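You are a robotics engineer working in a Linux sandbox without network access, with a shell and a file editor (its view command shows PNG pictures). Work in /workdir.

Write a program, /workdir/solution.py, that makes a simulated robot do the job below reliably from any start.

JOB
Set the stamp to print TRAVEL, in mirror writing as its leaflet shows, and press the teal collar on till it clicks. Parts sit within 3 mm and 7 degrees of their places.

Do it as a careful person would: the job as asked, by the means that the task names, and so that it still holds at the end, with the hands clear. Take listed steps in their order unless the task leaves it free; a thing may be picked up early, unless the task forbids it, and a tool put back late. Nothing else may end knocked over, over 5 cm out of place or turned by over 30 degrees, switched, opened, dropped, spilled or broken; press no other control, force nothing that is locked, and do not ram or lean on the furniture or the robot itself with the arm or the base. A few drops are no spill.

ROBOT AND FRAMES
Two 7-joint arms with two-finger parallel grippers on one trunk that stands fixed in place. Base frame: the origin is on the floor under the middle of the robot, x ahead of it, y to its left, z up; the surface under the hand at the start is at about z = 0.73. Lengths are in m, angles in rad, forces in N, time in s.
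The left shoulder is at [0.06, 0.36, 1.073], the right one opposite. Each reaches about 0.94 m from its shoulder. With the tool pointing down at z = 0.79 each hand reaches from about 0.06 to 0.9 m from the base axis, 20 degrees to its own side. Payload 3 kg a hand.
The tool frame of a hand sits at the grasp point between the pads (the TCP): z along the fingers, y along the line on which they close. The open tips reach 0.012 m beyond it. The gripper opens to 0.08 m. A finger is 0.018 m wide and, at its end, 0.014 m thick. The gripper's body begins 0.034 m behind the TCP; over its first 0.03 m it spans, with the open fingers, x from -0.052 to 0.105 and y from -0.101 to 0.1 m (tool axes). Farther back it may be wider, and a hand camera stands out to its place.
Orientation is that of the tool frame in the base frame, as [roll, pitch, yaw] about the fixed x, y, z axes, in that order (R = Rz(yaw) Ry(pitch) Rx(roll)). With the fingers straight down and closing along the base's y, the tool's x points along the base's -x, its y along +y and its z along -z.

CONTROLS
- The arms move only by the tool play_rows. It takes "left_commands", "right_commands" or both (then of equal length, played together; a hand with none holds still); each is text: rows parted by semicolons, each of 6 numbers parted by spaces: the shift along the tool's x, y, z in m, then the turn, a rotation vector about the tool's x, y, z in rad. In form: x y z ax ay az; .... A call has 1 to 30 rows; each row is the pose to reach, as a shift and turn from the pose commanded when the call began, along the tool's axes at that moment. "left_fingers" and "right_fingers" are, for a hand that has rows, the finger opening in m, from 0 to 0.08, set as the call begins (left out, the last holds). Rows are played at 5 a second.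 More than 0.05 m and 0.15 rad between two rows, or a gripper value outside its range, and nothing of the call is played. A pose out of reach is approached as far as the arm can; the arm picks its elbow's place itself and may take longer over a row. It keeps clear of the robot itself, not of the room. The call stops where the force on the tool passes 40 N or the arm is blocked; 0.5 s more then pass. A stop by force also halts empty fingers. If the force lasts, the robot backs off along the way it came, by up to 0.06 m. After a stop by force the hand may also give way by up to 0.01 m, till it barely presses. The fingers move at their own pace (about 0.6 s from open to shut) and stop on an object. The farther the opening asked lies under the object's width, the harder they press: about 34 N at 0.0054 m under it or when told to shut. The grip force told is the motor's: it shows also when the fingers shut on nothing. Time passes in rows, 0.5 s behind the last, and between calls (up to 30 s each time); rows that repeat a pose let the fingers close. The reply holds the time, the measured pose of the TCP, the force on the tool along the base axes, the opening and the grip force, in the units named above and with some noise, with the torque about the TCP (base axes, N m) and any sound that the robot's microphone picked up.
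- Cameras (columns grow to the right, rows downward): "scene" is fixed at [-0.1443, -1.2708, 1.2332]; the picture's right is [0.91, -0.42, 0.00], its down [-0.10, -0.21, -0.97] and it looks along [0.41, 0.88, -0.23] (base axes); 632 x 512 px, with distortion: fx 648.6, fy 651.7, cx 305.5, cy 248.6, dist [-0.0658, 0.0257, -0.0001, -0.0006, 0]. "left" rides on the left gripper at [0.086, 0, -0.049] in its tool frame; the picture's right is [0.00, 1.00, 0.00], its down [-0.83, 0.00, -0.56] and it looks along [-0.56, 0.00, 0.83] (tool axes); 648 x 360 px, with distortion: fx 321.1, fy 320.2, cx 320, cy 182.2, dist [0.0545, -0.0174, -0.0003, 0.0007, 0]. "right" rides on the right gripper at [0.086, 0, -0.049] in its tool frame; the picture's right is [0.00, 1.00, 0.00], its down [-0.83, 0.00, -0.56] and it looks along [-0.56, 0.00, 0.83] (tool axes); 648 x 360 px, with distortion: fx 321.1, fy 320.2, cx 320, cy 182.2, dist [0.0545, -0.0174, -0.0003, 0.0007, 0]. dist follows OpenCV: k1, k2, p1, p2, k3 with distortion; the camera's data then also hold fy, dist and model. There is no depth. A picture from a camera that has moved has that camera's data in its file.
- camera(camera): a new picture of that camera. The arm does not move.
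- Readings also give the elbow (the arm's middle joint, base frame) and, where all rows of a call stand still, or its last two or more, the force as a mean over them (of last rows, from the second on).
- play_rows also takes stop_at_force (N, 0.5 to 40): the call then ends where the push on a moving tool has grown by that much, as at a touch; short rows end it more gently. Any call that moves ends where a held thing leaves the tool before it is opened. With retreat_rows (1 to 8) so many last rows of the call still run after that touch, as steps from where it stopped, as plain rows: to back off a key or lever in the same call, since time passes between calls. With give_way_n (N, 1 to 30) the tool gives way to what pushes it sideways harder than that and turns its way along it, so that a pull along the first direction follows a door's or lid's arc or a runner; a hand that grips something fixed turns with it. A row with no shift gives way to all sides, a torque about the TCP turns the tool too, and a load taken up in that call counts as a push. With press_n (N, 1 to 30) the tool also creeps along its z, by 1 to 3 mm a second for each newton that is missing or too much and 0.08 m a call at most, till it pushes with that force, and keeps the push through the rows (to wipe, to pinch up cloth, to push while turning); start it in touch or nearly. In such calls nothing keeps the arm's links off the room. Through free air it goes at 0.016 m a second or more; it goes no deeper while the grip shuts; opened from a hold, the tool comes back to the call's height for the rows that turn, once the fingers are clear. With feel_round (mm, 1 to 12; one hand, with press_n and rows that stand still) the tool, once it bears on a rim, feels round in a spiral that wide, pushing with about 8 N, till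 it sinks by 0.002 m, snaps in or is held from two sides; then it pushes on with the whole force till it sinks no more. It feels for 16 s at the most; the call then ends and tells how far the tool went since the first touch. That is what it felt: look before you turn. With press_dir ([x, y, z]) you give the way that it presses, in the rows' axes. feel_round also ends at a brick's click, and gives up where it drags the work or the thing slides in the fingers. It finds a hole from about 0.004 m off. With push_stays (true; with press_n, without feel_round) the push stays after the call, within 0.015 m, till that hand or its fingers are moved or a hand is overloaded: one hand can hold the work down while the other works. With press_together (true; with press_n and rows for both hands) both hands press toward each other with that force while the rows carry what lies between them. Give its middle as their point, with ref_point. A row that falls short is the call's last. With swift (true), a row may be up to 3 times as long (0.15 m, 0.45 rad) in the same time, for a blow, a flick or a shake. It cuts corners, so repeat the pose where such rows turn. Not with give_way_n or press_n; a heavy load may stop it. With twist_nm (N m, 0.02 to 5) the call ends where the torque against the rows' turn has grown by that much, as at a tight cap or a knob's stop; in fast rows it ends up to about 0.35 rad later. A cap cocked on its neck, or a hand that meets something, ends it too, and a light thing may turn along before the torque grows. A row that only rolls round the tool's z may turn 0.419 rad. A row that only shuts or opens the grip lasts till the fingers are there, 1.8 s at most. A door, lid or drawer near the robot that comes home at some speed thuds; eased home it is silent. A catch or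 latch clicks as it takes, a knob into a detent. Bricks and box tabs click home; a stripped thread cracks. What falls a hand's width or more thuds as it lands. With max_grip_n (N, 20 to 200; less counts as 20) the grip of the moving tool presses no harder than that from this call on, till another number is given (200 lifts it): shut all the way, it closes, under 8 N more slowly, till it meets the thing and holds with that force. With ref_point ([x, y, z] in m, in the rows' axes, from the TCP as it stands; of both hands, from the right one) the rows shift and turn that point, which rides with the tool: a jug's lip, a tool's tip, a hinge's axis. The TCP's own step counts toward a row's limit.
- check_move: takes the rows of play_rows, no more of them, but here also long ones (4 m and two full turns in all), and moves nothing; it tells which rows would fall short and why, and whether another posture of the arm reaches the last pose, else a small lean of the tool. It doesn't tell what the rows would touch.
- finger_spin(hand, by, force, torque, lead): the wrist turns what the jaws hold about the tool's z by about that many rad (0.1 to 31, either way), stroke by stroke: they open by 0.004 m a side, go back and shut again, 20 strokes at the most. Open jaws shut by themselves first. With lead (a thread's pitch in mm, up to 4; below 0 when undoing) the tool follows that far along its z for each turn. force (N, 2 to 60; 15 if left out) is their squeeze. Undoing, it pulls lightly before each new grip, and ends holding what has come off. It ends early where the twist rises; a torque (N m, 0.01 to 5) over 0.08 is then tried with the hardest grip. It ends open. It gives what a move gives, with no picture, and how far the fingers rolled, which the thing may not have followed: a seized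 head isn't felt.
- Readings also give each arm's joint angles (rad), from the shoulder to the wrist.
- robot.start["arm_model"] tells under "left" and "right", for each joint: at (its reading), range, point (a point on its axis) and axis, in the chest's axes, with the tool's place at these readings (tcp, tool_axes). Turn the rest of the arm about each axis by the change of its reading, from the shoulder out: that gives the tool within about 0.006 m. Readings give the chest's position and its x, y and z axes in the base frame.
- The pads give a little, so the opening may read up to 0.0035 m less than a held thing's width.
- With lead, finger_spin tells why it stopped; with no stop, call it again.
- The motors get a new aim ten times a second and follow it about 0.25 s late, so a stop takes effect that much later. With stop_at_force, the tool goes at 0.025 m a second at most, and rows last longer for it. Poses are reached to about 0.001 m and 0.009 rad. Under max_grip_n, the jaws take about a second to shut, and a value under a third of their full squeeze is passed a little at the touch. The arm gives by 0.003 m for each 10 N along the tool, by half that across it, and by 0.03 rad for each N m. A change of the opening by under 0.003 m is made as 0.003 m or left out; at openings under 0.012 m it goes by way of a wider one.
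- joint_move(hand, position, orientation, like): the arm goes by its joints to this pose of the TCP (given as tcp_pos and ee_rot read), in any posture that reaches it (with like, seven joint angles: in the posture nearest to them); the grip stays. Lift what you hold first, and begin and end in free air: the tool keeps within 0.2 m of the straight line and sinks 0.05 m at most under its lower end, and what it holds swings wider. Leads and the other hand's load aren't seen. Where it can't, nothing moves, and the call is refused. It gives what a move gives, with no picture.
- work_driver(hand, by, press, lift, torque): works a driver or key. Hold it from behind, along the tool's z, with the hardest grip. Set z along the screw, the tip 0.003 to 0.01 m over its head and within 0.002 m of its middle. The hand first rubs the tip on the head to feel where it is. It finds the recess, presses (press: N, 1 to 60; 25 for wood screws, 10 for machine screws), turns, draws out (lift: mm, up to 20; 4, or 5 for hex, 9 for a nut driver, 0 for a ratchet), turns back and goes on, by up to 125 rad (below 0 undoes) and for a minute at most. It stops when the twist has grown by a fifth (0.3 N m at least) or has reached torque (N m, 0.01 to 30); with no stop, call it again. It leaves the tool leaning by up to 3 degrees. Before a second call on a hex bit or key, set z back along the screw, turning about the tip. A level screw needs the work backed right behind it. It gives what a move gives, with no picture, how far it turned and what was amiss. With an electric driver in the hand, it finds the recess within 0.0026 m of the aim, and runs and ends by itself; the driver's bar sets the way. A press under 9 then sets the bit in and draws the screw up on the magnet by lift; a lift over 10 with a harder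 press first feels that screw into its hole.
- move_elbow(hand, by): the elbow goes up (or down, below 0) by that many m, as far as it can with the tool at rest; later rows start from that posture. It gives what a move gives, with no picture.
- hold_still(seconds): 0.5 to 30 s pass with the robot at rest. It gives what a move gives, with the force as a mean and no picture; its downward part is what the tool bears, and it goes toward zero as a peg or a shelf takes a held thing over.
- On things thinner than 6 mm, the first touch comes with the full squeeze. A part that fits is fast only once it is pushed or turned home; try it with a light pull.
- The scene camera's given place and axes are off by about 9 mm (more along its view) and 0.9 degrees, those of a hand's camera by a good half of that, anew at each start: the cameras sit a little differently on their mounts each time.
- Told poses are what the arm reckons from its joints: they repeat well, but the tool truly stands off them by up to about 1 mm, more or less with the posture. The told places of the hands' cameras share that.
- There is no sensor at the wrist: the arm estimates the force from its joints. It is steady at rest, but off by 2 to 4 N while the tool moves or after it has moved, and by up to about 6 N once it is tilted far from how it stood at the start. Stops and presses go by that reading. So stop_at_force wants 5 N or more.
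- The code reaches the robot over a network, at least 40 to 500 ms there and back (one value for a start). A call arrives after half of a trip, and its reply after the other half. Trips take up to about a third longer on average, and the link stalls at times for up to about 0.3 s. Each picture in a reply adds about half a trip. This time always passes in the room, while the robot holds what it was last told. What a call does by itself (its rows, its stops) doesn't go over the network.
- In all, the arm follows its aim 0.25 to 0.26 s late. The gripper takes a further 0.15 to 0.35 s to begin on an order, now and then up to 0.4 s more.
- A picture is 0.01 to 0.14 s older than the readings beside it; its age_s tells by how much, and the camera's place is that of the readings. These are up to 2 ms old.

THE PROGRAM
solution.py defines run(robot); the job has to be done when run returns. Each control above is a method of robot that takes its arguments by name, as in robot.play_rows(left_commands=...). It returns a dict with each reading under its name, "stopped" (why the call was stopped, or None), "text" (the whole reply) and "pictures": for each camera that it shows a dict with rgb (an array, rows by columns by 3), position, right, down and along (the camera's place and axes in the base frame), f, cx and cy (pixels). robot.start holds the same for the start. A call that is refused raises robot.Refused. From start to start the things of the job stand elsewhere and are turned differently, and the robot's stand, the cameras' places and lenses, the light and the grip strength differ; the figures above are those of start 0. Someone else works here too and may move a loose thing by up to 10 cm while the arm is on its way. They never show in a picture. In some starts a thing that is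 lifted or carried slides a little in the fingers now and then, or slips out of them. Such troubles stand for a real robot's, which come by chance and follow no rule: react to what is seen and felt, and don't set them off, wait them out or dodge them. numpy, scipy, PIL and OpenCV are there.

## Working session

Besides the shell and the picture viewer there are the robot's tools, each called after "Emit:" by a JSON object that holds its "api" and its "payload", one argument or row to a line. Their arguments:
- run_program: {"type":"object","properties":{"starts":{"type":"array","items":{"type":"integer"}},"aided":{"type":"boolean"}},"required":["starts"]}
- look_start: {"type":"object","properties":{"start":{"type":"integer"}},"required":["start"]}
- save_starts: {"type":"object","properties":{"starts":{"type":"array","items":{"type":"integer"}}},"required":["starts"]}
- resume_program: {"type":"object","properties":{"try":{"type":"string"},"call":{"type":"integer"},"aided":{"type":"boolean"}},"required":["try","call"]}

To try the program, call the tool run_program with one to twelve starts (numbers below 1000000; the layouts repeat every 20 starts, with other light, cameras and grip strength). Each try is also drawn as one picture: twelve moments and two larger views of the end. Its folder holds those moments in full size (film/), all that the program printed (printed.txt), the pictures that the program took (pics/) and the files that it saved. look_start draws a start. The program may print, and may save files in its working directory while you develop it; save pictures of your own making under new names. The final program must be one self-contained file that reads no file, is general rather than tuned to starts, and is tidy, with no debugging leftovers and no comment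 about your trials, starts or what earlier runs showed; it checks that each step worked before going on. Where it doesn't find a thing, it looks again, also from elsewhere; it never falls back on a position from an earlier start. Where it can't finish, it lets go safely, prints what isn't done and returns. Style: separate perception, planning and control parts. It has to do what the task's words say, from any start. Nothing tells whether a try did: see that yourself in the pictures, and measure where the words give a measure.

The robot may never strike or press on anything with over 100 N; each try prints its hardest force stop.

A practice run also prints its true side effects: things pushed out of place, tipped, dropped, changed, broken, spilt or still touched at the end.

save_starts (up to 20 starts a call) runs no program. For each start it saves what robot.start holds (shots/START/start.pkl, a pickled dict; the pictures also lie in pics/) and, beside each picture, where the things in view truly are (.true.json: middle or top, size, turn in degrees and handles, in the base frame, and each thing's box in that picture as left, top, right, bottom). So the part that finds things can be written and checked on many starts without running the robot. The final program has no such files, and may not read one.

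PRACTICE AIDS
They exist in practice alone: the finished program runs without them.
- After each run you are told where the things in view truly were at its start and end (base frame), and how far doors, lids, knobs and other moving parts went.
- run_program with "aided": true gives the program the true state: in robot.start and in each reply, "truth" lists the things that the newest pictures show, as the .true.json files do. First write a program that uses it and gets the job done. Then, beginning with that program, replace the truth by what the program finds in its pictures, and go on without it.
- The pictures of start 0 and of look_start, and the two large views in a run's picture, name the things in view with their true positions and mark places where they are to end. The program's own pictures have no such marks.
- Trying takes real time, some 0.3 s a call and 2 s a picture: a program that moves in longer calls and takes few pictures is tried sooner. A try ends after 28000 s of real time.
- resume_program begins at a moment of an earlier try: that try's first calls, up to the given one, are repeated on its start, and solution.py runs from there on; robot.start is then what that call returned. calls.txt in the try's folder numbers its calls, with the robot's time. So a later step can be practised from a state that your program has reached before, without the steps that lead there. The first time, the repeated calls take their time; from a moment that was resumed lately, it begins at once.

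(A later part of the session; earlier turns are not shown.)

```bash
cd /workdir && sed -n 38,70p src/d_find.py; cat src/e_scene.py src/g_arm.py
```

```text
        """How far points keep from the card and its stand; below zero they are inside."""
        x, y, z = np.moveaxis(carry(inverse(self.pose), points), -1, 0)
        before = z * math.sin(LEAFLET_LEAN) - x * math.cos(LEAFLET_LEAN)
        beside = np.abs(y) - LEAFLET_SIZE[0] * MM / 2
        above = z - LEAFLET_SIZE[1] * MM * math.cos(LEAFLET_LEAN)
        gaps = np.stack([before, beside, above])
        return np.linalg.norm(np.maximum(gaps, 0), axis=0) + np.minimum(gaps.max(0), 0)

    def hides(self, origin, points):
        along = np.linspace(0.5, 1, 6).reshape((-1,) + (1,) * points.ndim)
        return (self.clearance(origin + along * (points - origin)) < 3 * MM).any(0)


def find_leaflet(views):
    """The leaflet whose teal drawings best explain the pictures, or None."""
    probes, signs, middles = [], [], []
    for corners in LEAFLET_DRAWINGS:
        points, directions = along_outline(corners, 0, 8.0)
        inward = np.c_[directions[:, 1], -directions[:, 0]]
        probes += [points[:, :2] + 3 * inward, points[:, :2] - 5 * inward]
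        signs += [np.ones(len(points)), -np.ones(len(points))]
        middles.append(np.mean(corners, axis=0))
    probes, signs = Leaflet.printed(np.concatenate(probes)), np.concatenate(signs)
    masks = [cv2.GaussianBlur((view.tealness > 0.25).astype(np.float32), (0, 0), 1.5) for view in views]

    def misfit(place):
        points, total = carry(upright(place[0], place[1], TABLE_Z, place[2]), probes), 0.0
        for view, mask in zip(views, masks):
            pixels = view.project(points)
            shown = view.within(pixels)
            total += np.sum(((sample(mask, pixels[None])[0] - 0.5) * signs)[shown])
        return -total



# ======================================================================
# Perception: what is known of the table
# ======================================================================

class Scene:
    """The things of the job as last seen.

    `seated` names the parts that are in the holder; `strays` holds those that neither are nor stand on the table.
    `table` outlines the area where the things stood at first, which is thus known to be table.
    """

    def __init__(self):
        self.leaflet = self.holder = self.collar = self.table = None
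        self.spots, self.sightings, self.seated, self.strays = [], [], [], {}

    def inside(self, point):
        """How far a point lies within the known table; below zero, outside it."""
        return cv2.pointPolygonTest(self.table, (float(point[0]), float(point[1])), True)

    def seated_parts(self, holder=None):
        holder = holder or self.holder
        return [Body(name, SHAPES[name], holder.pose @ SEATS[name], NEARLY_KNOWN) for name in self.seated]

    def things(self, without=None, doubtful=True):
        """All known bodies but one, with or without the blocks that only one view has shown."""
        name = without and without.name
        bodies = [sighting.block(sighting.letter) for sighting in self.sightings if doubtful or sighting.trusted]
        if name in BLOCKS:
            bodies = [body for body in bodies if np.linalg.norm(body.middle - without.middle) > 12 * MM]
        bodies += [body for body in (self.holder, self.collar, *self.strays.values()) if body and body.name != name]
        return bodies + (self.seated_parts() if name != "holder" else [])

    def loose(self, name, doubtful=True):
        """The likeliest place of a part that stands on the table, or None."""
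        if name == "collar":
            return self.collar
        possible = [sighting for sighting in self.sightings if sighting.letter == name and sighting.trusted]
        if doubtful:
            possible += [sighting for sighting in self.sightings if (sighting.letter == name or not sighting.certain)
                         and self.inside(sighting.spots[0].point) > -0.15]
        best = max(possible, key=lambda sighting: sighting.lead(name), default=None)
        return best.block(name) if best and best.lead(name) > -0.05 else None

    def _keep(self, spots):
        self.spots = spots
        self.sightings = [Sighting(group) for group in group_spots(spots, 10 * MM)]

    def _screens(self, held=None):
        """The bodies whose letters are not those of blocks on the table."""
        return self.seated_parts() + list(self.strays.values()) + ([held] if held else [])

    def forget(self, body):
        if body.name in self.strays:
            del self.strays[body.name]
        elif body.name in BLOCKS:
            self._keep([spot for spot in self.spots if np.linalg.norm(spot.point - body.middle) > 20 * MM])
        elif body.name == "collar":
            self.collar = None

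    def take_survey(self, views):
        """Start afresh from views of the whole table. The first survey also corrects the eyes."""
        first, self.strays = self.table is None, {}
        self.leaflet = find_leaflet(views) or self.leaflet
        if first:
            align_eyes([spot for view in views for spot in find_spots(view, self.leaflet)])
            self.leaflet = find_leaflet(views)
        self.search("holder", views)
        self.collar = None if "collar" in self.seated else self._find_frame("collar", views)
        self._keep([spot for view in views for spot in find_spots(view, self.leaflet, self._screens())])
        places = [body.pose[:2, 3] for body in self.things(doubtful=False)]
        if first and len(places) > 4 and self.holder and self.leaflet:
            self.table = cv2.convexHull(np.float32(places))

    def note(self, view, held=None):
        """Take in the blocks that a view shows, and drop those that it shows to be gone."""
        screens = self._screens(held)
        fresh = find_spots(view, self.leaflet, screens)

        def stale(spot):
            seen_again = any(np.linalg.norm(spot.point - other.point) < 4 * MM for other in fresh)
            return (not seen_again and np.linalg.norm(spot.point - view.origin) < 0.3
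                    and spot.in_sight(view, self.leaflet, screens))

        self._keep([spot for spot in self.spots if not stale(spot)] + fresh)

    def measure(self, body, view, held=None):
        """The body where a close view shows it, if that is where it was thought to be; otherwise None."""
        found = body.moved(levelled(body.pose, TABLE_Z), ON_TABLE if body.name in BLOCKS else NEARLY_KNOWN)
        others = self.things(without=body) + ([held] if held else [])
        parts = self.seated_parts(body) if body.name == "holder" else []
        own, *rest = fit([found, *parts], [view], others)
        seen = any(agreement.merit > 0.27 and agreement.count >= 80 for agreement in (own, sum(rest, own)))
        if not seen or apart(found.pose, body.pose) > 5 * MM:
            return None
        found.pose = levelled(found.pose, found.pose[2, 3])
        if body.name not in BLOCKS:
            setattr(self, body.name, found)
        return found

    def search(self, name, views, held=None):
        """Find a thing anew that stands on the table, from views that have been noted."""
        if name in BLOCKS:
            return self.loose(name, doubtful=False)
        found = self._find_frame(name, views, held)
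        if found:
            setattr(self, name, found)
        return found

    def _find_frame(self, name, views, held=None):
        shape, candidates = SHAPES[name], []
        for _, place in sorted((candidate for view in views for candidate in frame_candidates(view, shape, self.leaflet)),
                               key=lambda candidate: -candidate[0]):
            if all(apart(place, other) > 4 * MM or abs(wrap(yaw_of(place) - yaw_of(other), math.pi)) > 0.07
                   for other in candidates):
                candidates.append(place)
        filled = shape is HOLDER and self.seated
        others = list(self.strays.values()) + ([held] if held else [])
        best, best_merit = None, 0.38
        for place, flip in itertools.product(candidates[:6], (0, math.pi) if filled else (0,)):
            body = Body(name, shape, place @ turn((0, 0, flip)))
            shown = [view.shows(body.outline).mean() / np.linalg.norm(view.origin - body.middle) for view in views]
            nearest = [views[index] for index in np.argsort(shown)[::-1][:3]]
            agreement, = fit([body], nearest, others)
            if filled:
                agreement = sum(fit([body, *self.seated_parts(body)], nearest, others), Agreement())
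            if agreement.merit > best_merit and agreement.count > 200:
                best, best_merit = body.moved(levelled(body.pose, TABLE_Z)), agreement.merit
        return best

    def lumps(self, name, views, centre, reach):
        """Places within reach of a centre where a part may lie that doesn't stand on the table."""
        found = find_lumps(SHAPES[name], centre, reach, views, self.things(doubtful=False), self.leaflet)
        return [middle for middle in found if self.inside(middle) > -0.25]

    def search_stray(self, name, near, views):
        """Find how a part lies that close views show near a place."""
        for middle in self.lumps(name, views, near, SHAPES[name].radius + 0.025)[:1]:
            stray = find_stray(name, middle, views, self.things(doubtful=False))
            if stray:
                self.strays[name] = stray
                self._keep([spot for sighting in self.sightings for spot in sighting.spots
                            if sighting.trusted or np.linalg.norm(spot.point - stray.middle) > 0.06])
        return self.strays.get(name)

    def misplaced(self, views):
        """The names of the seated parts that the views show not to sit as they should.

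        Till the last block is in, the others have to leave it room; then they may use what play the pocket has.
        """
        leeway = np.array([3.5 if WORD[-1] in self.seated else 2, 2, 2]) * MM
        parts = [part.moved(part.pose, SEATED) for part in self.seated_parts()]
        wrong = []
        for part, agreement in zip(parts, fit(parts, views, [self.holder], reaches=(2.5, 1.5, 0.8, 0.6))):
            offset = to_twist(inverse(self.holder.pose @ SEATS[part.name]) @ part.pose)
            share = agreement.letter if part.name in BLOCKS else agreement.share
            if share < 0.6 or (np.abs(offset[:3]) > leeway).any():
                wrong.append(part.name)
        return wrong

    def unseat(self, name):
        """Count a part, and those that were set after it, as strays; returns that part."""
        index = self.seated.index(name)
        parts, self.seated = self.seated_parts()[index:], self.seated[:index]
        self.strays.update((part.name, part) for part in parts)
        return parts[0]


def measure_held(held, view, others):
    """The held body where a view shows it, or None if it isn't seen near the expected pose."""
    found = held.moved(held.pose, IN_HAND)
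    agreement, = fit([found], [view], others, reaches=(4, 3, 1.5, 0.8, 0.6))
    return found if agreement.share > 0.5 else None


# ======================================================================
# Control: one arm
# ======================================================================

class Setback(Exception):
    """A step did not work out, and is to be taken up anew. `lost` is a body that has to be looked for first."""

    def __init__(self, message, lost=None):
        super().__init__(message)
        self.lost = lost


class Arm:
    """Moves one arm. `aim` is the commanded pose, `pose` the measured one, `held` a body in the tool's frame."""

    def __init__(self, robot, hand):
        self.robot, self.hand = robot, hand
        self.reach, self.eye = Reach(1 if hand == "left" else -1), Eye()
        self.calibrated = self.clicked = False
        self.held = self.grasp = self.taken_from = None
        self._note(robot.start)
        self.aim = self.pose

    def _note(self, reply):
        rotation = Rotation.from_euler("xyz", reply[self.hand + "_ee_rot"]).as_matrix()
        self.pose = pose(reply[self.hand + "_tcp_pos"], rotation)
        self.opening = float(reply[self.hand + "_grip_width"])
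        self.force = np.array(reply[self.hand + "_ft_force"], float)
        self.swung = abs(reply[self.hand + "_joint angles"][2]) > 0.9
        self.clicked |= re.search(r"heard.*(click|snap)", reply.get("text", "")) is not None

    def _call(self, control, target, **order):
        """Give the robot an order that takes the tool to a target; False if it stopped on the way."""
        try:
            reply = control(**order)
        except self.robot.Refused as refusal:
            raise Setback("the robot refused a move (%s)" % refusal) from refusal
        self._note(reply)
        self.aim = self.pose if reply["stopped"] else target
        if self.held and not self.still_holds:
            raise Setback("the %s slipped out of the fingers" % self.held.name)
        return not reply["stopped"]

    @property
    def carried(self):
        """The held body in the base frame, or None."""
        return self.held and self.held.moved(self.pose @ self.held.pose)

    @property
    def still_holds(self):
        return self.held is not None and self.opening > self.grasp.widths[0] - 2 * MM

    def play(self, poses, fingers=None, **options):
        """Go through poses; False if the robot stopped on the way."""
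        for first in range(0, len(poses), 30):
            rows = poses[first:first + 30]
            text = ";".join(" ".join("%.5f" % value for value in to_twist(inverse(self.aim) @ row)) for row in rows)
            order = {self.hand + "_commands": text, **options}
            if fingers is not None:
                order[self.hand + "_fingers"] = fingers
            if not self._call(self.robot.play_rows, rows[-1], **order):
                return False
        return True

    def follow(self, poses, fingers=None):
        """Go through poses in free air."""
        arrived = self.play(poses or [self.aim], fingers)
        if not arrived or np.linalg.norm(self.pose[:3, 3] - self.aim[:3, 3]) > 0.01:
            raise Setback("the %s arm did not get where it was sent" % self.hand)

    def move(self, target, step=0.04):
        self.follow(self.reach.sweep(self.aim, target, step))

    def feel(self, shift, step, force=7.0):
        """Shift the tool in even steps; False if something that pushed back with that force kept it short of the end."""
        goal = pose(shift) @ self.aim
        count = max(1, int(math.ceil(np.linalg.norm(shift) / step)))
        rows = [pose(np.multiply(shift, row / count)) @ self.aim for row in range(1, count + 1)]
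        return self.play(rows, stop_at_force=force) or np.linalg.norm((goal - self.pose)[:3, 3]) < 1.2 * MM

    def lower_to(self, height, step, force=7.0):
        return self.feel((0, 0, height - self.pose[2, 3]), step, force)

    def settle(self, target, distance=0.3 * MM, angle=0.005):
        """Nudge the aim till the joints, which stick a little, have put the tool at the target."""
        for attempt in range(12):
            error = to_twist(inverse(self.pose) @ target)
            slack = 1 + attempt / 12
            if np.linalg.norm(error[:2]) < distance * slack and abs(error[5]) < angle * slack and abs(error[2]) < 0.8 * MM:
                return
            limit = np.array([2 * MM] * 3 + [0.02] * 3)
            self.play([self.aim @ from_twist(np.clip(0.6 * error, -limit, limit))])

    def shut(self, body, grasp):
        """Close on a body; False if the fingers don't find its width."""
        self.play([self.aim], fingers=0.0)
        if not grasp.widths[0] < self.opening < grasp.widths[1]:
            return False
        nominal = inverse(grasp.tool)
        along = carry(inverse(self.pose), body.pose[:3, 3]) - nominal[:3, 3]
        self.held, self.grasp, self.taken_from = body.moved(pose((along[0], 0, along[2])) @ nominal), grasp, body.pose
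        return True

    def release(self, opening):
        self.held = None
        self.play([self.aim], fingers=opening)

    def rise(self, height=TRAVEL_Z):
        if self.aim[2, 3] < height:
            self.move(raised(self.aim, height - self.aim[2, 3]), 0.025)

    def swing_to(self, target):
        """Go by the joints, well above the table. This brings the elbow, which wanders otherwise, back up."""
        angles = Rotation.from_matrix(target[:3, :3]).as_euler("xyz")
        if not self._call(self.robot.joint_move, target, hand=self.hand, position=target[:3, 3].tolist(),
                          orientation=angles.tolist(), like=self.reach.posture(target)):
            raise Setback("the %s arm did not get where it was sent" % self.hand)

    def look(self):
        picture = self.robot.camera(camera=self.hand)["pictures"][self.hand]
        return View(picture, self.eye, self.pose, round(self.opening, 3))
```

```bash
cd /workdir && cat src/f_plan.py
```

```text
# ======================================================================
# Planning
# ======================================================================

DOWN = np.diag([-1.0, 1.0, -1.0, 1.0])
TRAVEL_Z = TABLE_Z + 0.075
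HOVER, APPROACH = 0.07, 0.035
LEAFLET_MARGIN, THING_MARGIN = 7 * MM, 2 * MM
FINGER_WIDTH, FINGERTIP = 18.0, 12 * MM


def tool_pose(x, y, z, heading, lean=0.0):
    """The tool pointing down, with its camera looking toward `heading`; a lean above zero lowers the camera."""
    return upright(x, y, z, heading) @ DOWN @ turn((0, -lean, 0))


def heading_of(tool):
    return math.atan2(-tool[0, 1], tool[1, 1])


def lean_of(tool):
    return math.asin(-tool[2, 0])


@functools.lru_cache(maxsize=64)
def hand_shape(opening):
    """The hand with its camera and wrist, in the tool's frame."""
    gap = opening / MM / 2
    boxes = [(-24, 24, -101, 101, -104, -32), (-53, -24, -16, 16, -77, -40), (24, 108, -13, 13, -92, -44),
             (-44, 44, -90, 90, -150, -104), (-62, 62, -62, 62, -280, -150)]
    for side in (-1, 1):
        boxes += [(-9, 9, *sorted((side * gap, side * (gap + 15))), -5, 12),
                  (-11, 11, *sorted((side * (gap + 4), side * (gap + 27))), -32, -5)]
    return Shape(FINGER, boxes, spacing=8.0)


class Reach:
    """Where one arm can hold its tool."""

    NEAR, EASY, FAR, TWIST, WRIST = 0.3, 0.38, 0.76, 2.68, 0.207

    def __init__(self, side):
        self.side = side
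        self.shoulder = np.array([0.06, 0.36 * side])

    def bearing(self, point):
        x, y = point[:2] - self.shoulder
        return math.atan2(y, x)

    def _easy_heading(self, tool):
        return self.bearing(tool[:3, 3]) - self.side * math.pi / 4

    def heading(self, tool):
        """The tool's heading, counted so that the wrist never passes its stop between two of them."""
        return self._easy_heading(tool) + wrap(heading_of(tool) - self._easy_heading(tool))

    def strain(self, tool):
        """Near 0 at ease, over 1 beyond the arm's limits."""
        radius = np.linalg.norm(carry(tool, (0, 0, -self.WRIST))[:2] - self.shoulder)
        twist = abs(self.heading(tool) - self._easy_heading(tool))
        return max(radius / self.FAR, self.NEAR / radius, twist / self.TWIST) ** 4

    def posture(self, tool):
        """The joint angles that put the tool there with the elbow straight up."""
        upper, fore, crook = 0.327, 0.393, 0.255
        bearing = self.bearing(tool[:3, 3])
        out, up = np.linalg.norm(tool[:2, 3] - self.shoulder) - 0.088, tool[2, 3] + self.WRIST - 1.073
        span = math.hypot(out, up)
        shoulder = math.atan2(out, up) - math.acos((upper ** 2 + span ** 2 - fore ** 2) / (2 * upper * span)) - crook
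        elbow = math.pi + 0.467 - math.acos((upper ** 2 + fore ** 2 - span ** 2) / (2 * upper * fore))
        return [-self.side * bearing, shoulder, 0.0, elbow, 0.0, math.pi - shoulder - elbow,
                self.side * (self.heading(tool) - bearing)]

    def sweep(self, start, goal, step=0.04):
        """Poses along the way, starting and ending slowly. It is straight, but for keeping off the shoulder."""
        ends = (start, goal)
        headings = [self.heading(tool) for tool in ends]
        tilts = [to_twist(inverse(tool_pose(0, 0, 0, heading)) @ tool)[3:] for heading, tool in zip(headings, ends)]
        angle = abs(headings[1] - headings[0]) + np.linalg.norm(tilts[1] - tilts[0])
        count = int(math.ceil(math.pi / 2 * max(np.linalg.norm(goal[:3, 3] - start[:3, 3]) / step, angle / 0.14)))
        least = min(self.EASY, *(np.linalg.norm(tool[:2, 3] - self.shoulder) for tool in ends))
        poses = []
        for share in (1 - np.cos(np.linspace(0, math.pi, count + 1)[1:])) / 2:
            place, heading, tilt = (first + share * (last - first) for first, last in
                                    ([tool[:3, 3] for tool in ends], headings, tilts))
            outward = place[:2] - self.shoulder
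            place[:2] += unit(outward) * max(0.0, least - np.linalg.norm(outward))
            poses.append(tool_pose(*place, heading) @ turn(tilt))
        return poses


class Grasp:
    """The tool's pose in a body's frame, the opening to come with, and the width that the fingers should find."""

    def __init__(self, tool, opening, widths, cost=0.0):
        self.tool, self.opening, self.widths, self.cost = tool, opening, widths, cost


BLOCK_GRIP_Z, COLLAR_GRIP_Z = 24 * MM, 13.5 * MM


def setting_grasps(name):
    """Grasps with which a part can go into the holder. On a block the fingers keep clear of its neighbour."""
    if name == "collar":
        return [Grasp(tool_pose(0, 0, COLLAR_GRIP_Z, heading), 0.06, (0.041, 0.048)) for heading in (0, math.pi)]
    shift = (max(0.0, FINGER_WIDTH - BLOCK_WIDTH[name]) / 2 + 0.8) * MM
    return [Grasp(tool_pose(-shift, 0, BLOCK_GRIP_Z, heading), 0.034, (0.019, 0.0235)) for heading in (0, math.pi)]


def shifting_grasps(name):
    """Grasps with which a thing can be moved to a better place, the likelier to hold first."""
    if name in BLOCKS:
        grasps = [Grasp(tool_pose(0, 0, BLOCK_GRIP_Z, degrees * DEG, lean * DEG), 0.036, (0.012, 0.03),
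                        abs(wrap(degrees, 90)) / 15 + lean / 5)
                  for degrees in range(0, 360, 15) for lean in (0, 12, 24)]
    else:
        outer, inner, bottom = (HOLDER_SIZE, POCKET_SIZE, POCKET_FLOOR) if name == "holder" else (COLLAR_SIZE, WINDOW_SIZE, 0)
        height, end = bottom * MM + COLLAR_GRIP_Z, (outer[0] + inner[0]) * MM / 4
        grasps = [Grasp(tool_pose(0, 0, height, heading), 0.062, (0.041, 0.05)) for heading in (0, math.pi)]
        grasps += [Grasp(tool_pose(x, 0, height, heading), 0.028, (0.013, 0.02), 1.0)
                   for x in (-end, end) for heading in (-math.pi / 2, math.pi / 2)]
    return sorted(grasps, key=lambda grasp: grasp.cost)


LEANS = np.array([-46, -35, -22, -10, 0, 10, 18, 26]) * DEG
PAD = np.array([(x, 0, z) for x in (-7, 0, 7) for z in (-2, 2, 6, 10)]) * MM


def handles(name):
    """Where the fingers can close on a part that lies anyhow: a middle, the part's axis and its widths there (mm)."""
    if name in BLOCKS:
        return ([((0, 0, 14), 0, BLOCK_WIDTH[name], BLOCK_WIDTH[name]), ((0, 0, 14), 2, BODY_HEIGHT, BLOCK_HEIGHT)]
                + [((x, 0, 19), 1, BODY_DEPTH, FOOT_DEPTH) for x in (0, -3.5, 3.5)])
    bar = (COLLAR_SIZE[0] - WINDOW_SIZE[0]) / 2
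    return ([((x, 0, 4), 1, COLLAR_SIZE[1], COLLAR_SIZE[1]) for x in (0, -35, 35)]
            + [((x, 0, 4), 0, bar, bar) for x in (-PIN_X, PIN_X)])


def stray_grasps(body, things):
    """Grasps of a part that lies anyhow, each with the part as the fingers will have squared it.

    Those cost more in which the closing fingers would also catch one of the other things.
    """
    neighbours = [thing.outline for thing in things if thing.name in BLOCKS and body.distance(thing.outline) < 0.02]
    for (middle, axis, least, most), way, skew in itertools.product(handles(body.name), (1, -1), (0, -15, 15, -30, 30)):
        middle, closing = carry(body.pose, np.multiply(middle, MM)), way * body.pose[:3, axis]
        heading = math.atan2(-closing[0], closing[1]) + skew * DEG
        squaring = np.cross(closing, tool_pose(0, 0, 0, heading)[:3, 1])
        askew = math.hypot(math.atan2(closing[2], math.hypot(*closing[:2])), skew * DEG)
        if askew > 38 * DEG:
            continue
        squared = body.moved(pose(middle) @ turn(unit(squaring) * askew) @ pose(-middle) @ body.pose)
        widths = np.array([least - 3, most + 2 + 20 * askew]) * MM
        for lean, rise in itertools.product(LEANS, range(0, 17, 2)):
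            tool = tool_pose(*middle + (0, 0, rise * MM), heading, lean) @ pose((0, 0, -4 * MM))
            covered = np.mean(squared.gaps(carry(tool, PAD + (0, (least / 2 - 1) * MM, 0))) == 0)
            if covered > 0.2:
                shut = Body("hand", hand_shape(least * MM), tool)
                catches = any(shut.distance(outline) < 0.8 * MM for outline in neighbours)
                yield squared, Grasp(inverse(squared.pose) @ tool, round(widths[1] + 11 * MM, 3), widths,
                                     2 * (1 - covered) + 60 * askew ** 2 + abs(lean) / 2 + 25 * catches)


def turnings(body, grasp):
    """Leans with which a grasped part can be put down, each with a cost that counts the turns still needed.

    The hand can't lean through a whole quarter turn, so the part may be let go on an edge and rock into place.
    """
    lean, up = lean_of(body.pose @ grasp.tool), grasp.tool[2, :3]
    across = abs(up[1]) > 0.9
    reference = grasp.tool[0, :3] if across else up
    steady = 21 * DEG if abs(grasp.tool[1, 1]) > 0.9 else 32 * DEG
    for quarters in (0, 1, -1, 2):
        wanted = wrap(math.atan2(-reference[0], -reference[2]) + quarters * math.pi / 2)
        possible = float(np.clip(wanted, LEANS[0], LEANS[-1]))
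        needed = 1.5 if across else abs(quarters) if body.name in BLOCKS else quarters % 2 * 3
        if abs(wanted - possible) < steady:
            yield possible, 10 * needed + 4 * abs(wanted - possible) + abs(possible - lean) / 2


def resting(body, grasp, lean):
    """A grasped part lowered onto the table's origin with that lean, or None if the hand would touch first."""
    there = body.moved(tool_pose(0, 0, 0, 0, lean) @ inverse(grasp.tool))
    there.pose = pose((*-there.middle[:2], -there.lowest)) @ there.pose
    return there if Body("hand", hand_shape(grasp.opening), there.pose @ grasp.tool).lowest >= MM else None


class Planner:
    """Chooses arms, grasps, places and ways. An arm is known here by its Reach."""

    def __init__(self, scene, reaches):
        self.scene, self.reaches = scene, reaches

    def leaflet_room(self, tool, opening, load=None):
        """How far the hand, and points that ride with it, keep from the leaflet."""
        points = hand_shape(opening).points if load is None else np.concatenate([hand_shape(opening).points, load])
        return float(self.scene.leaflet.clearance(carry(tool, points)).min()) if self.scene.leaflet else 1.0

    def can_be(self, reach, tool, opening, things=(), margin=THING_MARGIN):
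        hand = Body("hand", hand_shape(opening), tool)
        if reach.strain(tool) > 1 or hand.lowest < MM or self.leaflet_room(tool, opening) < LEAFLET_MARGIN:
            return False
        return all(hand.distance(thing.outline) > margin for thing in things if apart(thing.pose, tool) < 0.25)

    def can_grasp(self, reach, body, grasp, things):
        tool = body.pose @ grasp.tool
        return self.can_be(reach, tool, grasp.opening, things) and self.can_be(reach, raised(tool, HOVER), grasp.opening)

    def route(self, reach, start, goal, opening, load=None):
        """Poses that lead up, across and down, round the leaflet if need be; None if there is no way."""
        height = max(start[2, 3], goal[2, 3], TRAVEL_Z)
        ends = [raised(tool, height - tool[2, 3]) for tool in (start, goal)]
        needed = min(LEAFLET_MARGIN, *(self.leaflet_room(tool, opening, load) - MM for tool in ends))
        for backoff in (None, 0.03, 0.06, 0.09, 0.12):
            detour = [] if backoff is None else [self._before_leaflet(tool, backoff) for tool in ends]
            corners = [start, ends[0], *detour, ends[1], goal]
            legs = [reach.sweep(first, second, 0.04 if load is None else 0.025) for first, second in zip(corners, corners[1:])]
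            if all(self.leaflet_room(tool, opening, load) >= needed for leg in legs[1:-1] for tool in leg):
                return [tool for leg in legs for tool in leg]
        return None

    def _before_leaflet(self, tool, distance):
        card = self.scene.leaflet.pose
        excess = max(0.0, carry(inverse(card), tool[:3, 3])[0] + distance)
        return pose(-excess * card[:3, 0]) @ tool

    def can_seat(self, reach, name, grasp, holder):
        tool = holder.pose @ SEATS[name] @ grasp.tool
        return self.can_be(reach, tool, grasp.opening) and self.staging(reach, name, grasp, holder) is not None

    def staging(self, reach, name, grasp, holder):
        """Where the tool pauses with a part, so that its camera sees the part and the holder's near end."""
        over = tool_pose(*holder.pose[:2, 3], TRAVEL_Z, heading_of(holder.pose @ grasp.tool))
        options = [over @ pose((0.015, side, 0)) for side in ((-0.065, 0.065) if name == "collar" else (0,))]
        options = [tool for tool in options if self.can_be(reach, tool, grasp.opening)]
        return min(options, key=reach.strain, default=None)

    def workable(self, holder):
        """Whether every part still missing can be put into the holder where it stands."""
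        return all(any(self.can_seat(reach, name, grasp, holder) for reach in self.reaches for grasp in setting_grasps(name))
                   for name in SEATS if name not in self.scene.seated)

    def setting(self, part, favourite, things=None):
        """The arm and the grasp that take a part straight into the holder, or None."""
        things = self.scene.things(without=part) if things is None else things
        holder, options = self.scene.holder, []
        for reach, grasp in itertools.product(self.reaches, setting_grasps(part.name)):
            if self.can_grasp(reach, part, grasp, things) and self.can_seat(reach, part.name, grasp, holder):
                cost = 0.5 * reach.strain(part.pose @ grasp.tool) + reach.strain(holder.pose @ SEATS[part.name] @ grasp.tool)
                options.append((cost + 0.5 * (reach is not favourite), reach, grasp))
        return min(options, key=lambda option: option[0])[1:] if options else None

    def shifting(self, body, favourite):
        """The arm, the grasp and the new pose that bring a thing to where it can be worked with, or None."""
        things = self.scene.things(without=body)
        options = [(reach, grasp) for grasp in shifting_grasps(body.name)
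                   for reach in sorted(self.reaches, key=lambda reach: reach is not favourite)
                   if self.can_grasp(reach, body, grasp, things)]
        for reach, grasp in options[:6]:
            place = self.better_place(reach, body, grasp, things)
            if place is not None:
                return reach, grasp, place
        return None

    def better_place(self, reach, body, grasp, things, sliding=None):
        """A free pose nearby from which the job can go on. Blocks are carried there, the others slid."""
        sliding = body.name not in BLOCKS if sliding is None else sliding
        for place in self._free_places(body, things):
            there = body.moved(place)
            if (self.can_grasp(reach, there, grasp, things) and self._serves(there, reach, things)
                    and not (sliding and self._blocked(reach, body, grasp, place, things))):
                return place
        return None

    def _free_spots(self, body, outlines):
        """Points of the table that no outline comes near, each with its distance from a body and the room round it."""
        for spot in level_grid(body.pose[:2, 3], 36, 0.015, TABLE_Z).reshape(-1, 3):
            if self.scene.inside(spot) > 5 * MM:
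                room = np.linalg.norm(outlines[:, :2] - spot[:2], axis=1).min()
                if room > 0.036:
                    yield spot, np.linalg.norm(spot[:2] - body.pose[:2, 3]), room

    def _free_places(self, body, things):
        """Poses on the table that keep clear of other things, the nearest first."""
        outlines = np.concatenate([thing.outline for thing in things])
        block = body.name in BLOCKS
        options = []
        for spot, distance, room in self._free_spots(body, outlines):
            cost = distance + block * 5 * max(0.0, 0.06 - room)
            options += [(cost + abs(angle) * (0.0003 if block else 0.001), spot, angle)
                        for angle in ((0, -45, 45, -90, 90, 180) if block else (0, -20, 20, -45, 45))]
        for _, spot, angle in sorted(options, key=lambda option: option[0]):
            there = body.moved(upright(*spot, yaw_of(body.pose) + angle * DEG))
            if there.distance(outlines) > 8 * MM:
                yield there.pose

    def _serves(self, body, reach, things):
        """Whether the job can go on with a thing at that pose, and also if it ends up a little off."""
        near = [body.moved(pose((x * MM, y * MM, 0)) @ body.pose @ turn((0, 0, angle)))
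                for x, y, angle in ((0, 0, 0), (12, 0, -0.12), (12, 0, 0.12), (-5, 5, -0.1), (-5, -5, 0.1))]
        if body.name == "holder":
            return all(self.workable(other) for other in near)
        return all(self.setting(other, reach, things) for other in near)

    def _blocked(self, reach, body, grasp, place, things):
        outlines = np.concatenate([thing.outline for thing in things])
        for tool in reach.sweep(body.pose @ grasp.tool, place @ grasp.tool, 0.015):
            passing = body.moved(tool @ inverse(grasp.tool))
            if (not self.can_be(reach, tool, grasp.opening, things) or passing.distance(outlines) < 4 * MM
                    or self.scene.leaflet.clearance(passing.outline).min() < 0):
                return True
        return False

    def righting(self, stray, favourite):
        """How to bring a stray part a step nearer to standing on the table: arm, squared part, grasp and new pose."""
        things = self.scene.things(without=stray)
        options = [(grasp.cost + cost + reach.strain(body.pose @ grasp.tool) + (reach is not favourite), reach, body, grasp, lean)
                   for body, grasp in stray_grasps(stray, things)
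                   for lean, cost in turnings(body, grasp) for reach in self.reaches]
        kinds = {}
        for _, reach, body, grasp, lean in sorted(options, key=lambda option: option[0]):
            kind = (reach, round(lean / 0.4), *np.round(grasp.tool[:3, 1:3] * 1.4).ravel())
            if (kind not in kinds and resting(body, grasp, lean)
                    and self._can_retrieve(reach, body.pose @ grasp.tool, grasp.opening, [stray, *things])):
                kinds[kind] = reach, body, grasp, lean
                if len(kinds) == 16:
                    break
        for foresight, (reach, body, grasp, lean) in itertools.product((True, False), kinds.values()):
            place = self.clearing(reach, body, grasp, lean, things, foresight)
            if place is not None:
                return reach, body, grasp, place
        return None

    def _can_retrieve(self, reach, tool, opening, things, margin=MM):
        """Whether the hand can come along its fingers to that pose. It leans far only toward or from the shoulder."""
        askew = abs(wrap(heading_of(tool) - reach.bearing(tool[:3, 3]), math.pi))
        if abs(lean_of(tool)) > 25 * DEG and askew > 50 * DEG:
            return False
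        return all(self.can_be(reach, tool @ pose((0, 0, -back)), opening, things, margin) for back in (0, 0.015, APPROACH))

    def clearing(self, reach, body, grasp, lean, things, foresight=False):
        """A free pose on the table for a part held with that lean, or None. Foresight leaves room for its next turn."""
        there = resting(body, grasp, lean)
        if there is None:
            return None
        outlines = np.concatenate([thing.outline for thing in things])
        spots = sorted(self._free_spots(body, outlines), key=lambda option: option[1] + 5 * max(0.0, 0.07 - option[2]))
        for (spot, _, _), swing in itertools.product(spots, (0, -30, 30, 180, 150, 210, -60, 60, -90, 90, -120, 120)):
            placed = body.moved(upright(*spot[:2], 0, reach.bearing(spot) + swing * DEG) @ there.pose)
            if (self._can_retrieve(reach, placed.pose @ grasp.tool, grasp.opening, things, 4 * MM)
                    and placed.distance(outlines) > 12 * MM
                    and (not foresight or self._can_go_on(reach, placed, things))):
                return placed.pose
        return None

    def _can_go_on(self, reach, body, things):
        """Whether a part put down like that stands upright, or leaves room for a hand that leans over its letter."""
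        if body.name not in BLOCKS or body.pose[2, 2] > 0.7:
            return True
        x, y = body.pose[:2, 2 if body.pose[2, 2] > -0.7 else 1]
        frame = upright(*body.middle[:2], TABLE_Z + 0.017, math.atan2(y, x))
        return any(all(self._can_retrieve(reach, frame @ tool_pose(0.012 * off, 0, 0, heading + 0.15 * off, lean),
                                          0.04, things, 5 * MM) for off in (-1, 1))
                   for heading, lean in ((0, LEANS[0]), (math.pi, LEANS[-1])))

    def nearer_arm(self, point, favourite):
        """The arm that looks at a point with ease."""
        return min(self.reaches, key=lambda reach: reach.strain(tool_pose(*point, reach.bearing(point)))
                   + 0.5 * (reach is not favourite))

    def views_round(self, reach, place, heights, back):
        """Poses that look at a place from as many of its four sides as the arm can."""
        poses = []
        for quarter, height in zip(range(4), itertools.cycle(heights)):
            options = [tool_pose(*place[:2, 3], TABLE_Z + height + rise, yaw_of(place) + quarter * math.pi / 2 + swing)
                       @ pose((back, 0, 0)) for rise in (0, 0.04, 0.08) for swing in (0, -0.5, 0.5)]
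            poses += [tool for tool in options if self.can_be(reach, tool, 0.08)][:1]
        return sorted(poses, key=reach.heading)
```

```bash
cd /workdir && cat src/h_job.py; cut -c1-200 src/glyphs.py
```

```text
# ======================================================================
# Control: the job
# ======================================================================

# Poses (x, y, z, heading in degrees) of the left tool; those of the right one are their mirror images.
PARKED, READY = (0.42, 0.5, 1.08, -90), (0.46, -0.02, 0.93, 0)
SURVEY = ((0.48, 0.10, 1.06, 0), (0.46, 0.30, 0.96, 0), (0.44, 0.16, 0.95, 60),
          (0.40, 0.06, 0.95, 0), (0.44, 0.25, 0.95, -80), (0.46, 0.16, 0.95, -150))
SECOND_SURVEY = ((0.54, 0.20, 1.06, -10), (0.54, 0.40, 1.03, 0), (0.46, 0.34, 1.02, 60),
                 (0.34, 0.10, 1.00, 0), (0.50, 0.42, 1.02, -90), (0.50, 0.34, 1.00, -180))

PATIENCE = 30
NUDGES = ((0, 0), (0, 0.7), (0, -0.7), (0.7, 0), (-0.7, 0), (0.6, 1.2), (-0.6, -1.2), (-0.6, 1.2), (0.6, -1.2))


class GiveUp(Exception):
    """The job can't be finished."""


class Job:
    """Sets the stamp step by step.

    `locked` tells that the collar has clicked, `lost` is a body that has to be looked for, and `astray` tells
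    that this failed, so that the whole table has to be looked over again.
    """

    def __init__(self, robot):
        self.arms = [Arm(robot, "left"), Arm(robot, "right")]
        self.scene = Scene()
        self.planner = Planner(self.scene, [arm.reach for arm in self.arms])
        self.surveys = self.pressings = 0
        self.locked, self.lost, self.astray = False, None, False

    # ---- Moving about

    @staticmethod
    def mirrored(arm, x, y, z, heading):
        return tool_pose(x, y * arm.reach.side, z, heading * DEG * arm.reach.side)

    def travel(self, target, opening=None):
        arm = self.arm
        load = arm.held.outline if arm.held else None
        way = self.planner.route(arm.reach, arm.aim, target, round(max(opening or 0, arm.opening), 2), load)
        if way is None:
            raise Setback("no way leads past the leaflet")
        arm.follow(way, opening)

    def swing(self, place):
        """Leave the table for one of the poses above it."""
        self.travel(self.mirrored(self.arm, *READY), 0.08)
        self.arm.swing_to(self.mirrored(self.arm, *place))

    def use(self, reach):
        """Work with that arm from now on, with the other one out of the way."""
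        if reach is not self.arm.reach:
            self.swing(PARKED)
            self.arm, = (arm for arm in self.arms if arm.reach is reach)
            self.arm.swing_to(self.mirrored(self.arm, *READY))
        elif self.arm.swung:
            self.swing(READY)

    # ---- Looking

    def look(self):
        view = self.arm.look()
        self.scene.note(view, self.arm.carried)
        return view

    def circle(self, place, heights, back):
        """Views of a place from all round."""
        views = []
        for target in self.planner.views_round(self.arm.reach, place, heights, back):
            self.travel(target, None if self.arm.held else 0.08)
            views.append(self.look())
        return views

    def survey(self, wanted):
        """Look over the whole table with both hands, from more places if it isn't the first time."""
        views = []
        for arm in sorted(self.arms, key=lambda arm: arm is not self.arm):
            self.use(arm.reach)
            for place in SURVEY + (SECOND_SURVEY if self.surveys else ()):
                target = self.mirrored(arm, *place)
                if self.planner.can_be(arm.reach, target, 0.08):
                    self.travel(target, 0.08)
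                    views.append(arm.look())
        self.surveys += 1
        self.scene.take_survey(views)
        if self.scene.table is not None and self.surveys > 1 and not self.scene.loose(wanted, doubtful=False):
            self.trace(wanted, views, (0.55, 0), 0.6)

    def look_round(self, body):
        """Look for a thing that is not where it was, from above that place."""
        self.use(self.planner.nearer_arm(body.middle, self.arm.reach) if self.arm.held is None else self.arm.reach)
        views = self.circle(upright(*body.middle, yaw_of(body.pose)), (0.11 if self.arm.held else 0.19,), 0.05)
        if self.scene.search(body.name, views, self.arm.carried):
            return True
        return body.name != "holder" and self.trace(body.name, views, body.middle, 0.25)

    def trace(self, name, views, centre, reach):
        """Take a close look at whatever, in some views, may be a part that has fallen over or onto something."""
        scene = self.scene
        for middle in scene.lumps(name, views, centre, reach)[:3]:
            self.use(self.planner.nearer_arm(middle, self.arm.reach))
            close = self.circle(upright(*middle, self.arm.reach.bearing(middle)), (0.13, 0.10), 0.015)
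            if scene.search(name, close) or scene.search_stray(name, middle, close):
                return True
        return False

    def confirm(self, body, view):
        """The body as a close view shows it, which has to be near where it was thought to be."""
        found = self.scene.measure(body, view)
        if found is None:
            raise Setback("the %s was not where it had been" % body.name, body)
        return found

    def calibrate(self):
        """Refine the camera's place on the hand by looking at the holder from all sides."""
        arm, scene, views = self.arm, self.scene, []
        for target in self.planner.views_round(arm.reach, scene.holder.pose, (0.08, 0.12), 0.015):
            self.travel(target, 0.08)
            views.append(self.look())
            self.confirm(scene.holder, views[-1])
        holder, before = scene.holder.moved(levelled(scene.holder.pose, TABLE_Z)), arm.eye.correction
        agreement = sum(fit([holder, *scene.seated_parts()], views, scene.things(without=holder),
                            reaches=(3, 2, 1, 0.6, 0.6), eye=arm.eye), Agreement())
        checks = [scene.measure(holder, view) for view in views]
        if agreement.share < 0.55 or any(check is None or apart(check.pose, holder.pose) > 1.5 * MM for check in checks):
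            arm.eye.correction = before
            raise Setback("the views of the holder disagree")
        arm.calibrated = True

    # ---- Taking and putting down

    def take(self, body, grasp):
        """Grip a thing that stands on the table, after a close look at what and where it is."""
        self.travel(raised(body.pose @ grasp.tool, HOVER), grasp.opening)
        view = self.look()
        if body.name in BLOCKS:
            seen = self.scene.loose(body.name)
            if seen is None or apart(seen.pose, body.pose) > 6 * MM or angle_between(seen.pose, body.pose) > 0.2:
                raise Setback("the %s does not stand as it seemed to" % body.name, None if seen else body)
            body = seen
        body = self.confirm(body, view)
        body = body.moved(levelled(body.pose, TABLE_Z))
        self.arm.move(body.pose @ grasp.tool @ pose((0, 0, -APPROACH)))
        self.grip(body, grasp)

    def grip(self, body, grasp):
        """Feel the last of the way to a body, and close on it."""
        arm, target = self.arm, body.pose @ grasp.tool
        if not arm.feel((target - arm.pose)[:3, 3], 4 * MM):
            raise Setback("the fingers met something on the way to the %s" % body.name, body)
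        arm.settle(target, 0.6 * MM, 0.012)
        if not arm.shut(body, grasp):
            arm.release(grasp.opening)
            raise Setback("the fingers did not find the %s" % body.name, body)
        self.scene.forget(body)

    def put_down(self, place):
        """Carry the held thing to a pose on the table and let it go there."""
        arm = self.arm
        target = place @ inverse(arm.held.pose)
        self.travel(raised(target, max(0.03, TRAVEL_Z - target[2, 3])))
        if arm.lower_to(target[2, 3] + 0.008, 5 * MM):
            arm.lower_to(target[2, 3] - 0.003, 1.2 * MM, force=5.0)
        self.let_go(place)

    def let_go(self, place):
        """Open the hand, draw it back and see where the thing has come to rest."""
        arm, body = self.arm, self.arm.held.moved(place)
        arm.release(arm.grasp.opening)
        arm.rise(arm.aim[2, 3] + HOVER)
        if place[2, 2] > 0.99:
            view = self.look()
            if self.scene.loose(body.name) if body.name in BLOCKS else self.scene.search(body.name, [view]):
                return
        self.look_round(body)

    def shift(self, body):
        """Bring a thing to where the hand has room for it."""
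        plan = self.planner.shifting(body, self.arm.reach)
        if plan is None:
            raise Setback("the hand has no room at the %s" % body.name, body)
        reach, grasp, place = plan
        self.use(reach)
        self.take(body, grasp)
        if body.name in BLOCKS:
            self.put_down(place)
        else:
            self.arm.play(reach.sweep(self.arm.aim, raised(place @ grasp.tool, 0.5 * MM), 0.005), stop_at_force=20)
            self.let_go(place)

    def retrieve(self, stray):
        """Pick up a part that lies anyhow and put it on a free part of the table, turning it toward upright."""
        plan = self.planner.righting(stray, self.arm.reach)
        if plan is None:
            raise Setback("the hand has no room at the %s" % stray.name, stray)
        reach, body, grasp, place = plan
        self.use(reach)
        self.travel(body.pose @ grasp.tool @ pose((0, 0, -APPROACH)), grasp.opening)
        self.grip(body, grasp)
        self.arm.rise(self.arm.aim[2, 3] + 0.04)
        self.put_down(place)

    def empty_hand(self):
        """Put down what the hand still holds, or note that it has slipped out, and draw the hand back."""
        arm = self.arm
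        if arm.held and not arm.still_holds:
            self.lost = arm.carried
            arm.release(arm.grasp.opening)
        arm.rise()
        if arm.held:
            place = self.planner.clearing(arm.reach, arm.carried, arm.grasp, lean_of(arm.aim), self.scene.things())
            self.put_down(arm.taken_from if place is None else place)

    def recover(self):
        """Get the hand empty, and find again what is lost. What isn't found nearby is left to a survey."""
        self.empty_hand()
        if self.lost:
            self.scene.forget(self.lost)
            self.astray, self.lost = not self.look_round(self.lost), None

    # ---- Setting the parts

    def line_up(self, name):
        """Bring the held part over the holder and see exactly how both lie."""
        arm, scene = self.arm, self.scene
        for _ in range(3):
            if not self.planner.can_seat(arm.reach, name, arm.grasp, scene.holder):
                raise Setback("the hand has no room at the holder")
            self.travel(self.planner.staging(arm.reach, name, arm.grasp, scene.holder))
            view = self.look()
            if scene.measure(scene.holder, view, arm.carried):
                break
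            self.look_round(scene.holder)
        else:
            raise Setback("the holder is not to be seen", scene.holder)
        seen = measure_held(arm.carried, view, scene.things())
        if seen is None:
            raise Setback("the %s has slid in the fingers" % name)
        slide = to_twist(inverse(arm.carried.pose) @ seen.pose)
        if abs(slide[4]) > 0.12 or name in BLOCKS and (abs(slide[0]) > 2.5 * MM or abs(slide[2]) > 5 * MM):
            raise Setback("the %s has slid in the fingers" % name)
        if name == "collar":
            arm.held = arm.held.moved(inverse(arm.pose) @ seen.pose)
        elif abs(slide[2]) > 1.2 * MM:
            arm.held = arm.held.moved(arm.held.pose @ pose((0, 0, slide[2])))

    def tool_for(self, x, y, z):
        """The tool's pose that holds the part at a place (mm) in the holder's frame."""
        return self.scene.holder.pose @ pose(np.multiply((x, y, z), MM)) @ inverse(self.arm.held.pose)

    def part_height(self):
        return (inverse(self.scene.holder.pose) @ self.arm.carried.pose)[2, 3] / MM

    def enter(self, x, start, end, attempts):
        """Lower the held part from one height to another (mm) at x; where it meets a rim, try a little to the side."""
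        arm = self.arm
        for along, across in NUDGES[:attempts]:
            arm.settle(self.tool_for(x + along, across, start))
            arm.lower_to(self.tool_for(x, 0, end)[2, 3], 1.2 * MM)
            if self.part_height() < 0.4 * start + 0.6 * end:
                return
            arm.move(raised(arm.aim, (start - self.part_height()) * MM), 0.004)
        raise Setback("the %s does not go in" % arm.held.name)

    def seat_block(self, letter):
        """Lower the held block beside its neighbour, and push it up to that one."""
        arm, last = self.arm, letter == WORD[-1]
        x = SLOT_X[letter] - (0 if last else 2.5)
        clear = POCKET_FLOOR + BLOCK_HEIGHT + 3
        arm.move(self.tool_for(x, 0, clear + 6))
        arm.move(self.tool_for(x, 0, clear), 0.004)
        self.enter(x, clear, HOLDER_SIZE[2] + 4, attempts=5)
        self.enter(x, HOLDER_SIZE[2] + 4, POCKET_FLOOR + 0.5, attempts=len(NUDGES))
        along = self.scene.holder.pose[:3, 0]
        for _ in range(0 if last else 3):
            if arm.feel(along * (along @ (self.tool_for(SLOT_X[letter] + 0.5, 0, 0) - arm.pose)[:3, 3]), MM, force=9.0):
                break
        arm.release(0.03)

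    def seat_collar(self):
        """Lower the held collar over the blocks and onto the pins, and press it till it clicks."""
        arm = self.arm
        clear = POCKET_FLOOR + BLOCK_HEIGHT + 2
        arm.move(self.tool_for(0.7, 0, clear + 12))
        arm.move(self.tool_for(0.7, 0, clear), 0.004)
        self.enter(0.7, clear, PIN_TOP + 1.5, attempts=len(NUDGES))
        arm.clicked = False
        self.enter(0, PIN_TOP + 1.5, HOLDER_SIZE[2] + 2.5, attempts=len(NUDGES))
        self.press(24.0)
        arm.release(0.058)
        self.locked = arm.clicked

    def press_with_tips(self):
        """Press on the collar's two bars, with a fingertip on each side of the blocks."""
        arm, scene = self.arm, self.scene
        if self.pressings == 2:
            raise GiveUp("the collar does not click under a firm push")
        self.pressings += 1
        top = scene.holder.pose @ SEATS["collar"] @ pose((0, 0, COLLAR_SIZE[2] * MM + FINGERTIP))
        target = tool_pose(*top[:3, 3], heading_of(scene.holder.pose @ arm.grasp.tool))
        self.travel(raised(target, APPROACH), 0.028)
        arm.clicked = False
        arm.lower_to(target[2, 3], 1.5 * MM)
        self.press(31.0)
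        self.locked = arm.clicked

    def press(self, limit):
        """Push down till the collar has clicked, or with that force at most, and ease off again."""
        arm = self.arm
        for _ in range(30):
            if arm.clicked or arm.force[2] > limit or not arm.play([raised(arm.aim, -MM)]):
                break
        if arm.clicked:
            arm.play([raised(arm.aim, -MM)])
        arm.play([raised(arm.aim, max(0.0, arm.pose[2, 3] - arm.aim[2, 3]))])

    def inspect(self):
        """See that the parts sit in the holder as they should. One that doesn't has to come out again."""
        arm, scene = self.arm, self.scene
        arm.rise()
        over = tool_pose(*scene.holder.pose[:2, 3], TRAVEL_Z + 0.02, heading_of(arm.aim)) @ pose((0.015, 0, 0))
        self.travel(over)
        view = self.look()
        if scene.measure(scene.holder, view) and not scene.misplaced([view]):
            return
        views = self.circle(scene.holder.pose, (0.10, 0.13), 0.015)
        scene.search("holder", views)
        wrong = scene.misplaced(views)
        if wrong and self.locked:
            raise GiveUp("the %s does not sit as it should under the collar" % wrong[0])
        if wrong:
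            raise Setback("the %s does not sit as it should" % wrong[0], scene.unseat(wrong[0]))

    def set_part(self, name):
        """One go at getting a part into the holder; it may only get the part or the holder to a better place."""
        scene = self.scene
        part = scene.loose(name)
        if not self.planner.workable(scene.holder):
            self.shift(scene.holder)
            return
        plan = self.planner.setting(part, self.arm.reach)
        if plan is None:
            self.shift(part)
            return
        self.use(plan[0])
        if not self.arm.calibrated:
            self.calibrate()
            return
        self.take(part, plan[1])
        self.line_up(name)
        if name == "collar":
            self.seat_collar()
        else:
            self.seat_block(name)
        scene.seated.append(name)
        self.inspect()

    # ---- The whole job

    @property
    def missing(self):
        return [name for name in SEATS if name not in self.scene.seated]

    def step(self):
        """Do the next thing that is needed."""
        scene = self.scene
        if scene.strays:
            self.retrieve(max(scene.strays.values(), key=lambda stray: (stray.name == "collar", stray.lowest)))
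        elif not self.missing:
            self.press_with_tips()
            self.inspect()
        elif scene.table is None or self.astray or scene.loose(self.missing[0]) is None:
            self.astray = False
            self.survey(self.missing[0])
        else:
            self.set_part(self.missing[0])

    def assemble(self):
        right = self.arms[1]
        right.move(self.mirrored(right, *PARKED))
        upset, fewest, patience = False, len(SEATS), PATIENCE
        while upset or not self.locked:
            fewest, patience = (len(self.missing), PATIENCE) if len(self.missing) < fewest else (fewest, patience - 1)
            if patience == 0:
                raise GiveUp("no headway in %d steps" % PATIENCE)
            try:
                if upset:
                    self.recover()
                else:
                    self.step()
                upset = False
            except Setback as setback:
                print("Again, as %s." % setback)
                upset, self.lost = True, setback.lost or self.lost

    def withdraw(self):
        """Leave the table with empty hands. What can't be put on a free place is let down where it is."""
        arm = self.arm
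        with contextlib.suppress(Setback):
            self.empty_hand()
        if arm.held:
            arm.lower_to(arm.pose[2, 3] - arm.carried.lowest, 3 * MM, force=5.0)
            arm.release(arm.grasp.opening)
            arm.rise()
        self.swing(PARKED)


def run(robot):
    job = Job(robot)
    try:
        job.assemble()
        print("The stamp is set to %s and its collar has clicked." % WORD)
    except (GiveUp, Setback) as trouble:
        undone = ["%s is not in place" % name for name in job.missing] + ["the collar has not clicked"] * (not job.locked)
        print("Not done: %s." % "; ".join([*undone, str(trouble)]))
    finally:
        try:
            job.withdraw()
        except Setback as trouble:
            print("The hand stays where it is, as %s." % trouble)
# The raised letters as seen from above, upright along +y: outlines of x, y pairs, holes last.
GLYPHS = {
    "T": [(-6.5, 7.9, 6.5, 7.9, 6.5, 3.8, 2.3, 3.8, 2.3, -7.9, -2.3, -7.9, -2.3, 3.8, -6.5, 3.8)],
    "R": [(6.1, 7.9, 6.1, -7.9, 1.7, -7.9, 1.7, -2.2, 0.3, -2.2, -2.0, -7.9, -6.3, -7.9, -3.8, -1.4,
           -5.5, 0.4, -6.2, 3.0, -5.7, 5.6, -4.0, 7.3, -1.5, 7.9),
          (1.7, 4.2, 1.7, 1.6, -1.0, 1.6, -1.8, 2.9, -1.0, 4.2)],
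    "A": [(2.5, 7.9, 7.0, -7.9, 2.7, -7.9, 2.0, -5.4, -2.0, -5.4, -2.7, -7.9, -7.0, -7.9, -2.5, 7.9),
          (0.0, 3.2, 1.3, -1.8, -1.3, -1.8)],
    "V": [(6.9, 7.9, 2.4, -7.9, -2.4, -7.9, -6.9, 7.9, -2.4, 7.9, 0.0, -1.4, 2.4, 7.9)],
    "E": [(5.7, 7.9, 5.7, -7.9, -5.7, -7.9, -5.7, -4.0, 1.3, -4.0, 1.3, -1.9, -4.6, -1.9, -4.6, 2.0,
           1.3, 2.0, 1.3, 4.0, -5.6, 4.0, -5.6, 7.9)],
    "L": [(5.6, 7.9, 5.6, -7.9, -5.6, -7.9, -5.6, -3.8, 1.2, -3.8, 1.2, 7.9)],
    "O": [(0.0, 7.9, 3.3, 7.2, 5.4, 5.4, 6.6, 2.8, 6.9, 0.0, 6.6, -2.8, 5.4, -5.4, 3.3, -7.2, 0.0, -7.9,
           -3.3, -7.2, -5.4, -5.4, -6.6, -2.8, -6.9, 0.0, -6.6, 2.8, -5.4, 5.4, -3.3, 7.2),
          (0.0, 4.2, 1.8, 3.4, 2.6, 1.4, 2.6, -1.4, 1.8, -3.4, 0.0, -4.2, -1.8, -3.4, -2.6, -1.4,
           -2.6, 1.4, -1.8, 3.4)],
    "S": [(0.0, 7.9, 3.0, 7.3, 5.0, 5.6, 5.6, 3.3, 5.0, 0.9, 3.2, -0.8, -0.8, -2.1, -1.5, -3.2, -0.2, -4.2,
           1.4, -3.7, 2.0, -2.0, 6.0, -2.6, 5.3, -5.6, 3.2, -7.4, 0.0, -7.9, -3.2, -7.3, -5.3, -5.5,
           -5.9, -3.0, -5.2, -0.4, -3.2, 1.3, 0.8, 2.5, 1.4, 3.4, 0.2, 4.3, -1.2, 3.9, -1.8, 2.6,
           -5.7, 3.1, -5.0, 5.7, -3.0, 7.4)],
}
```

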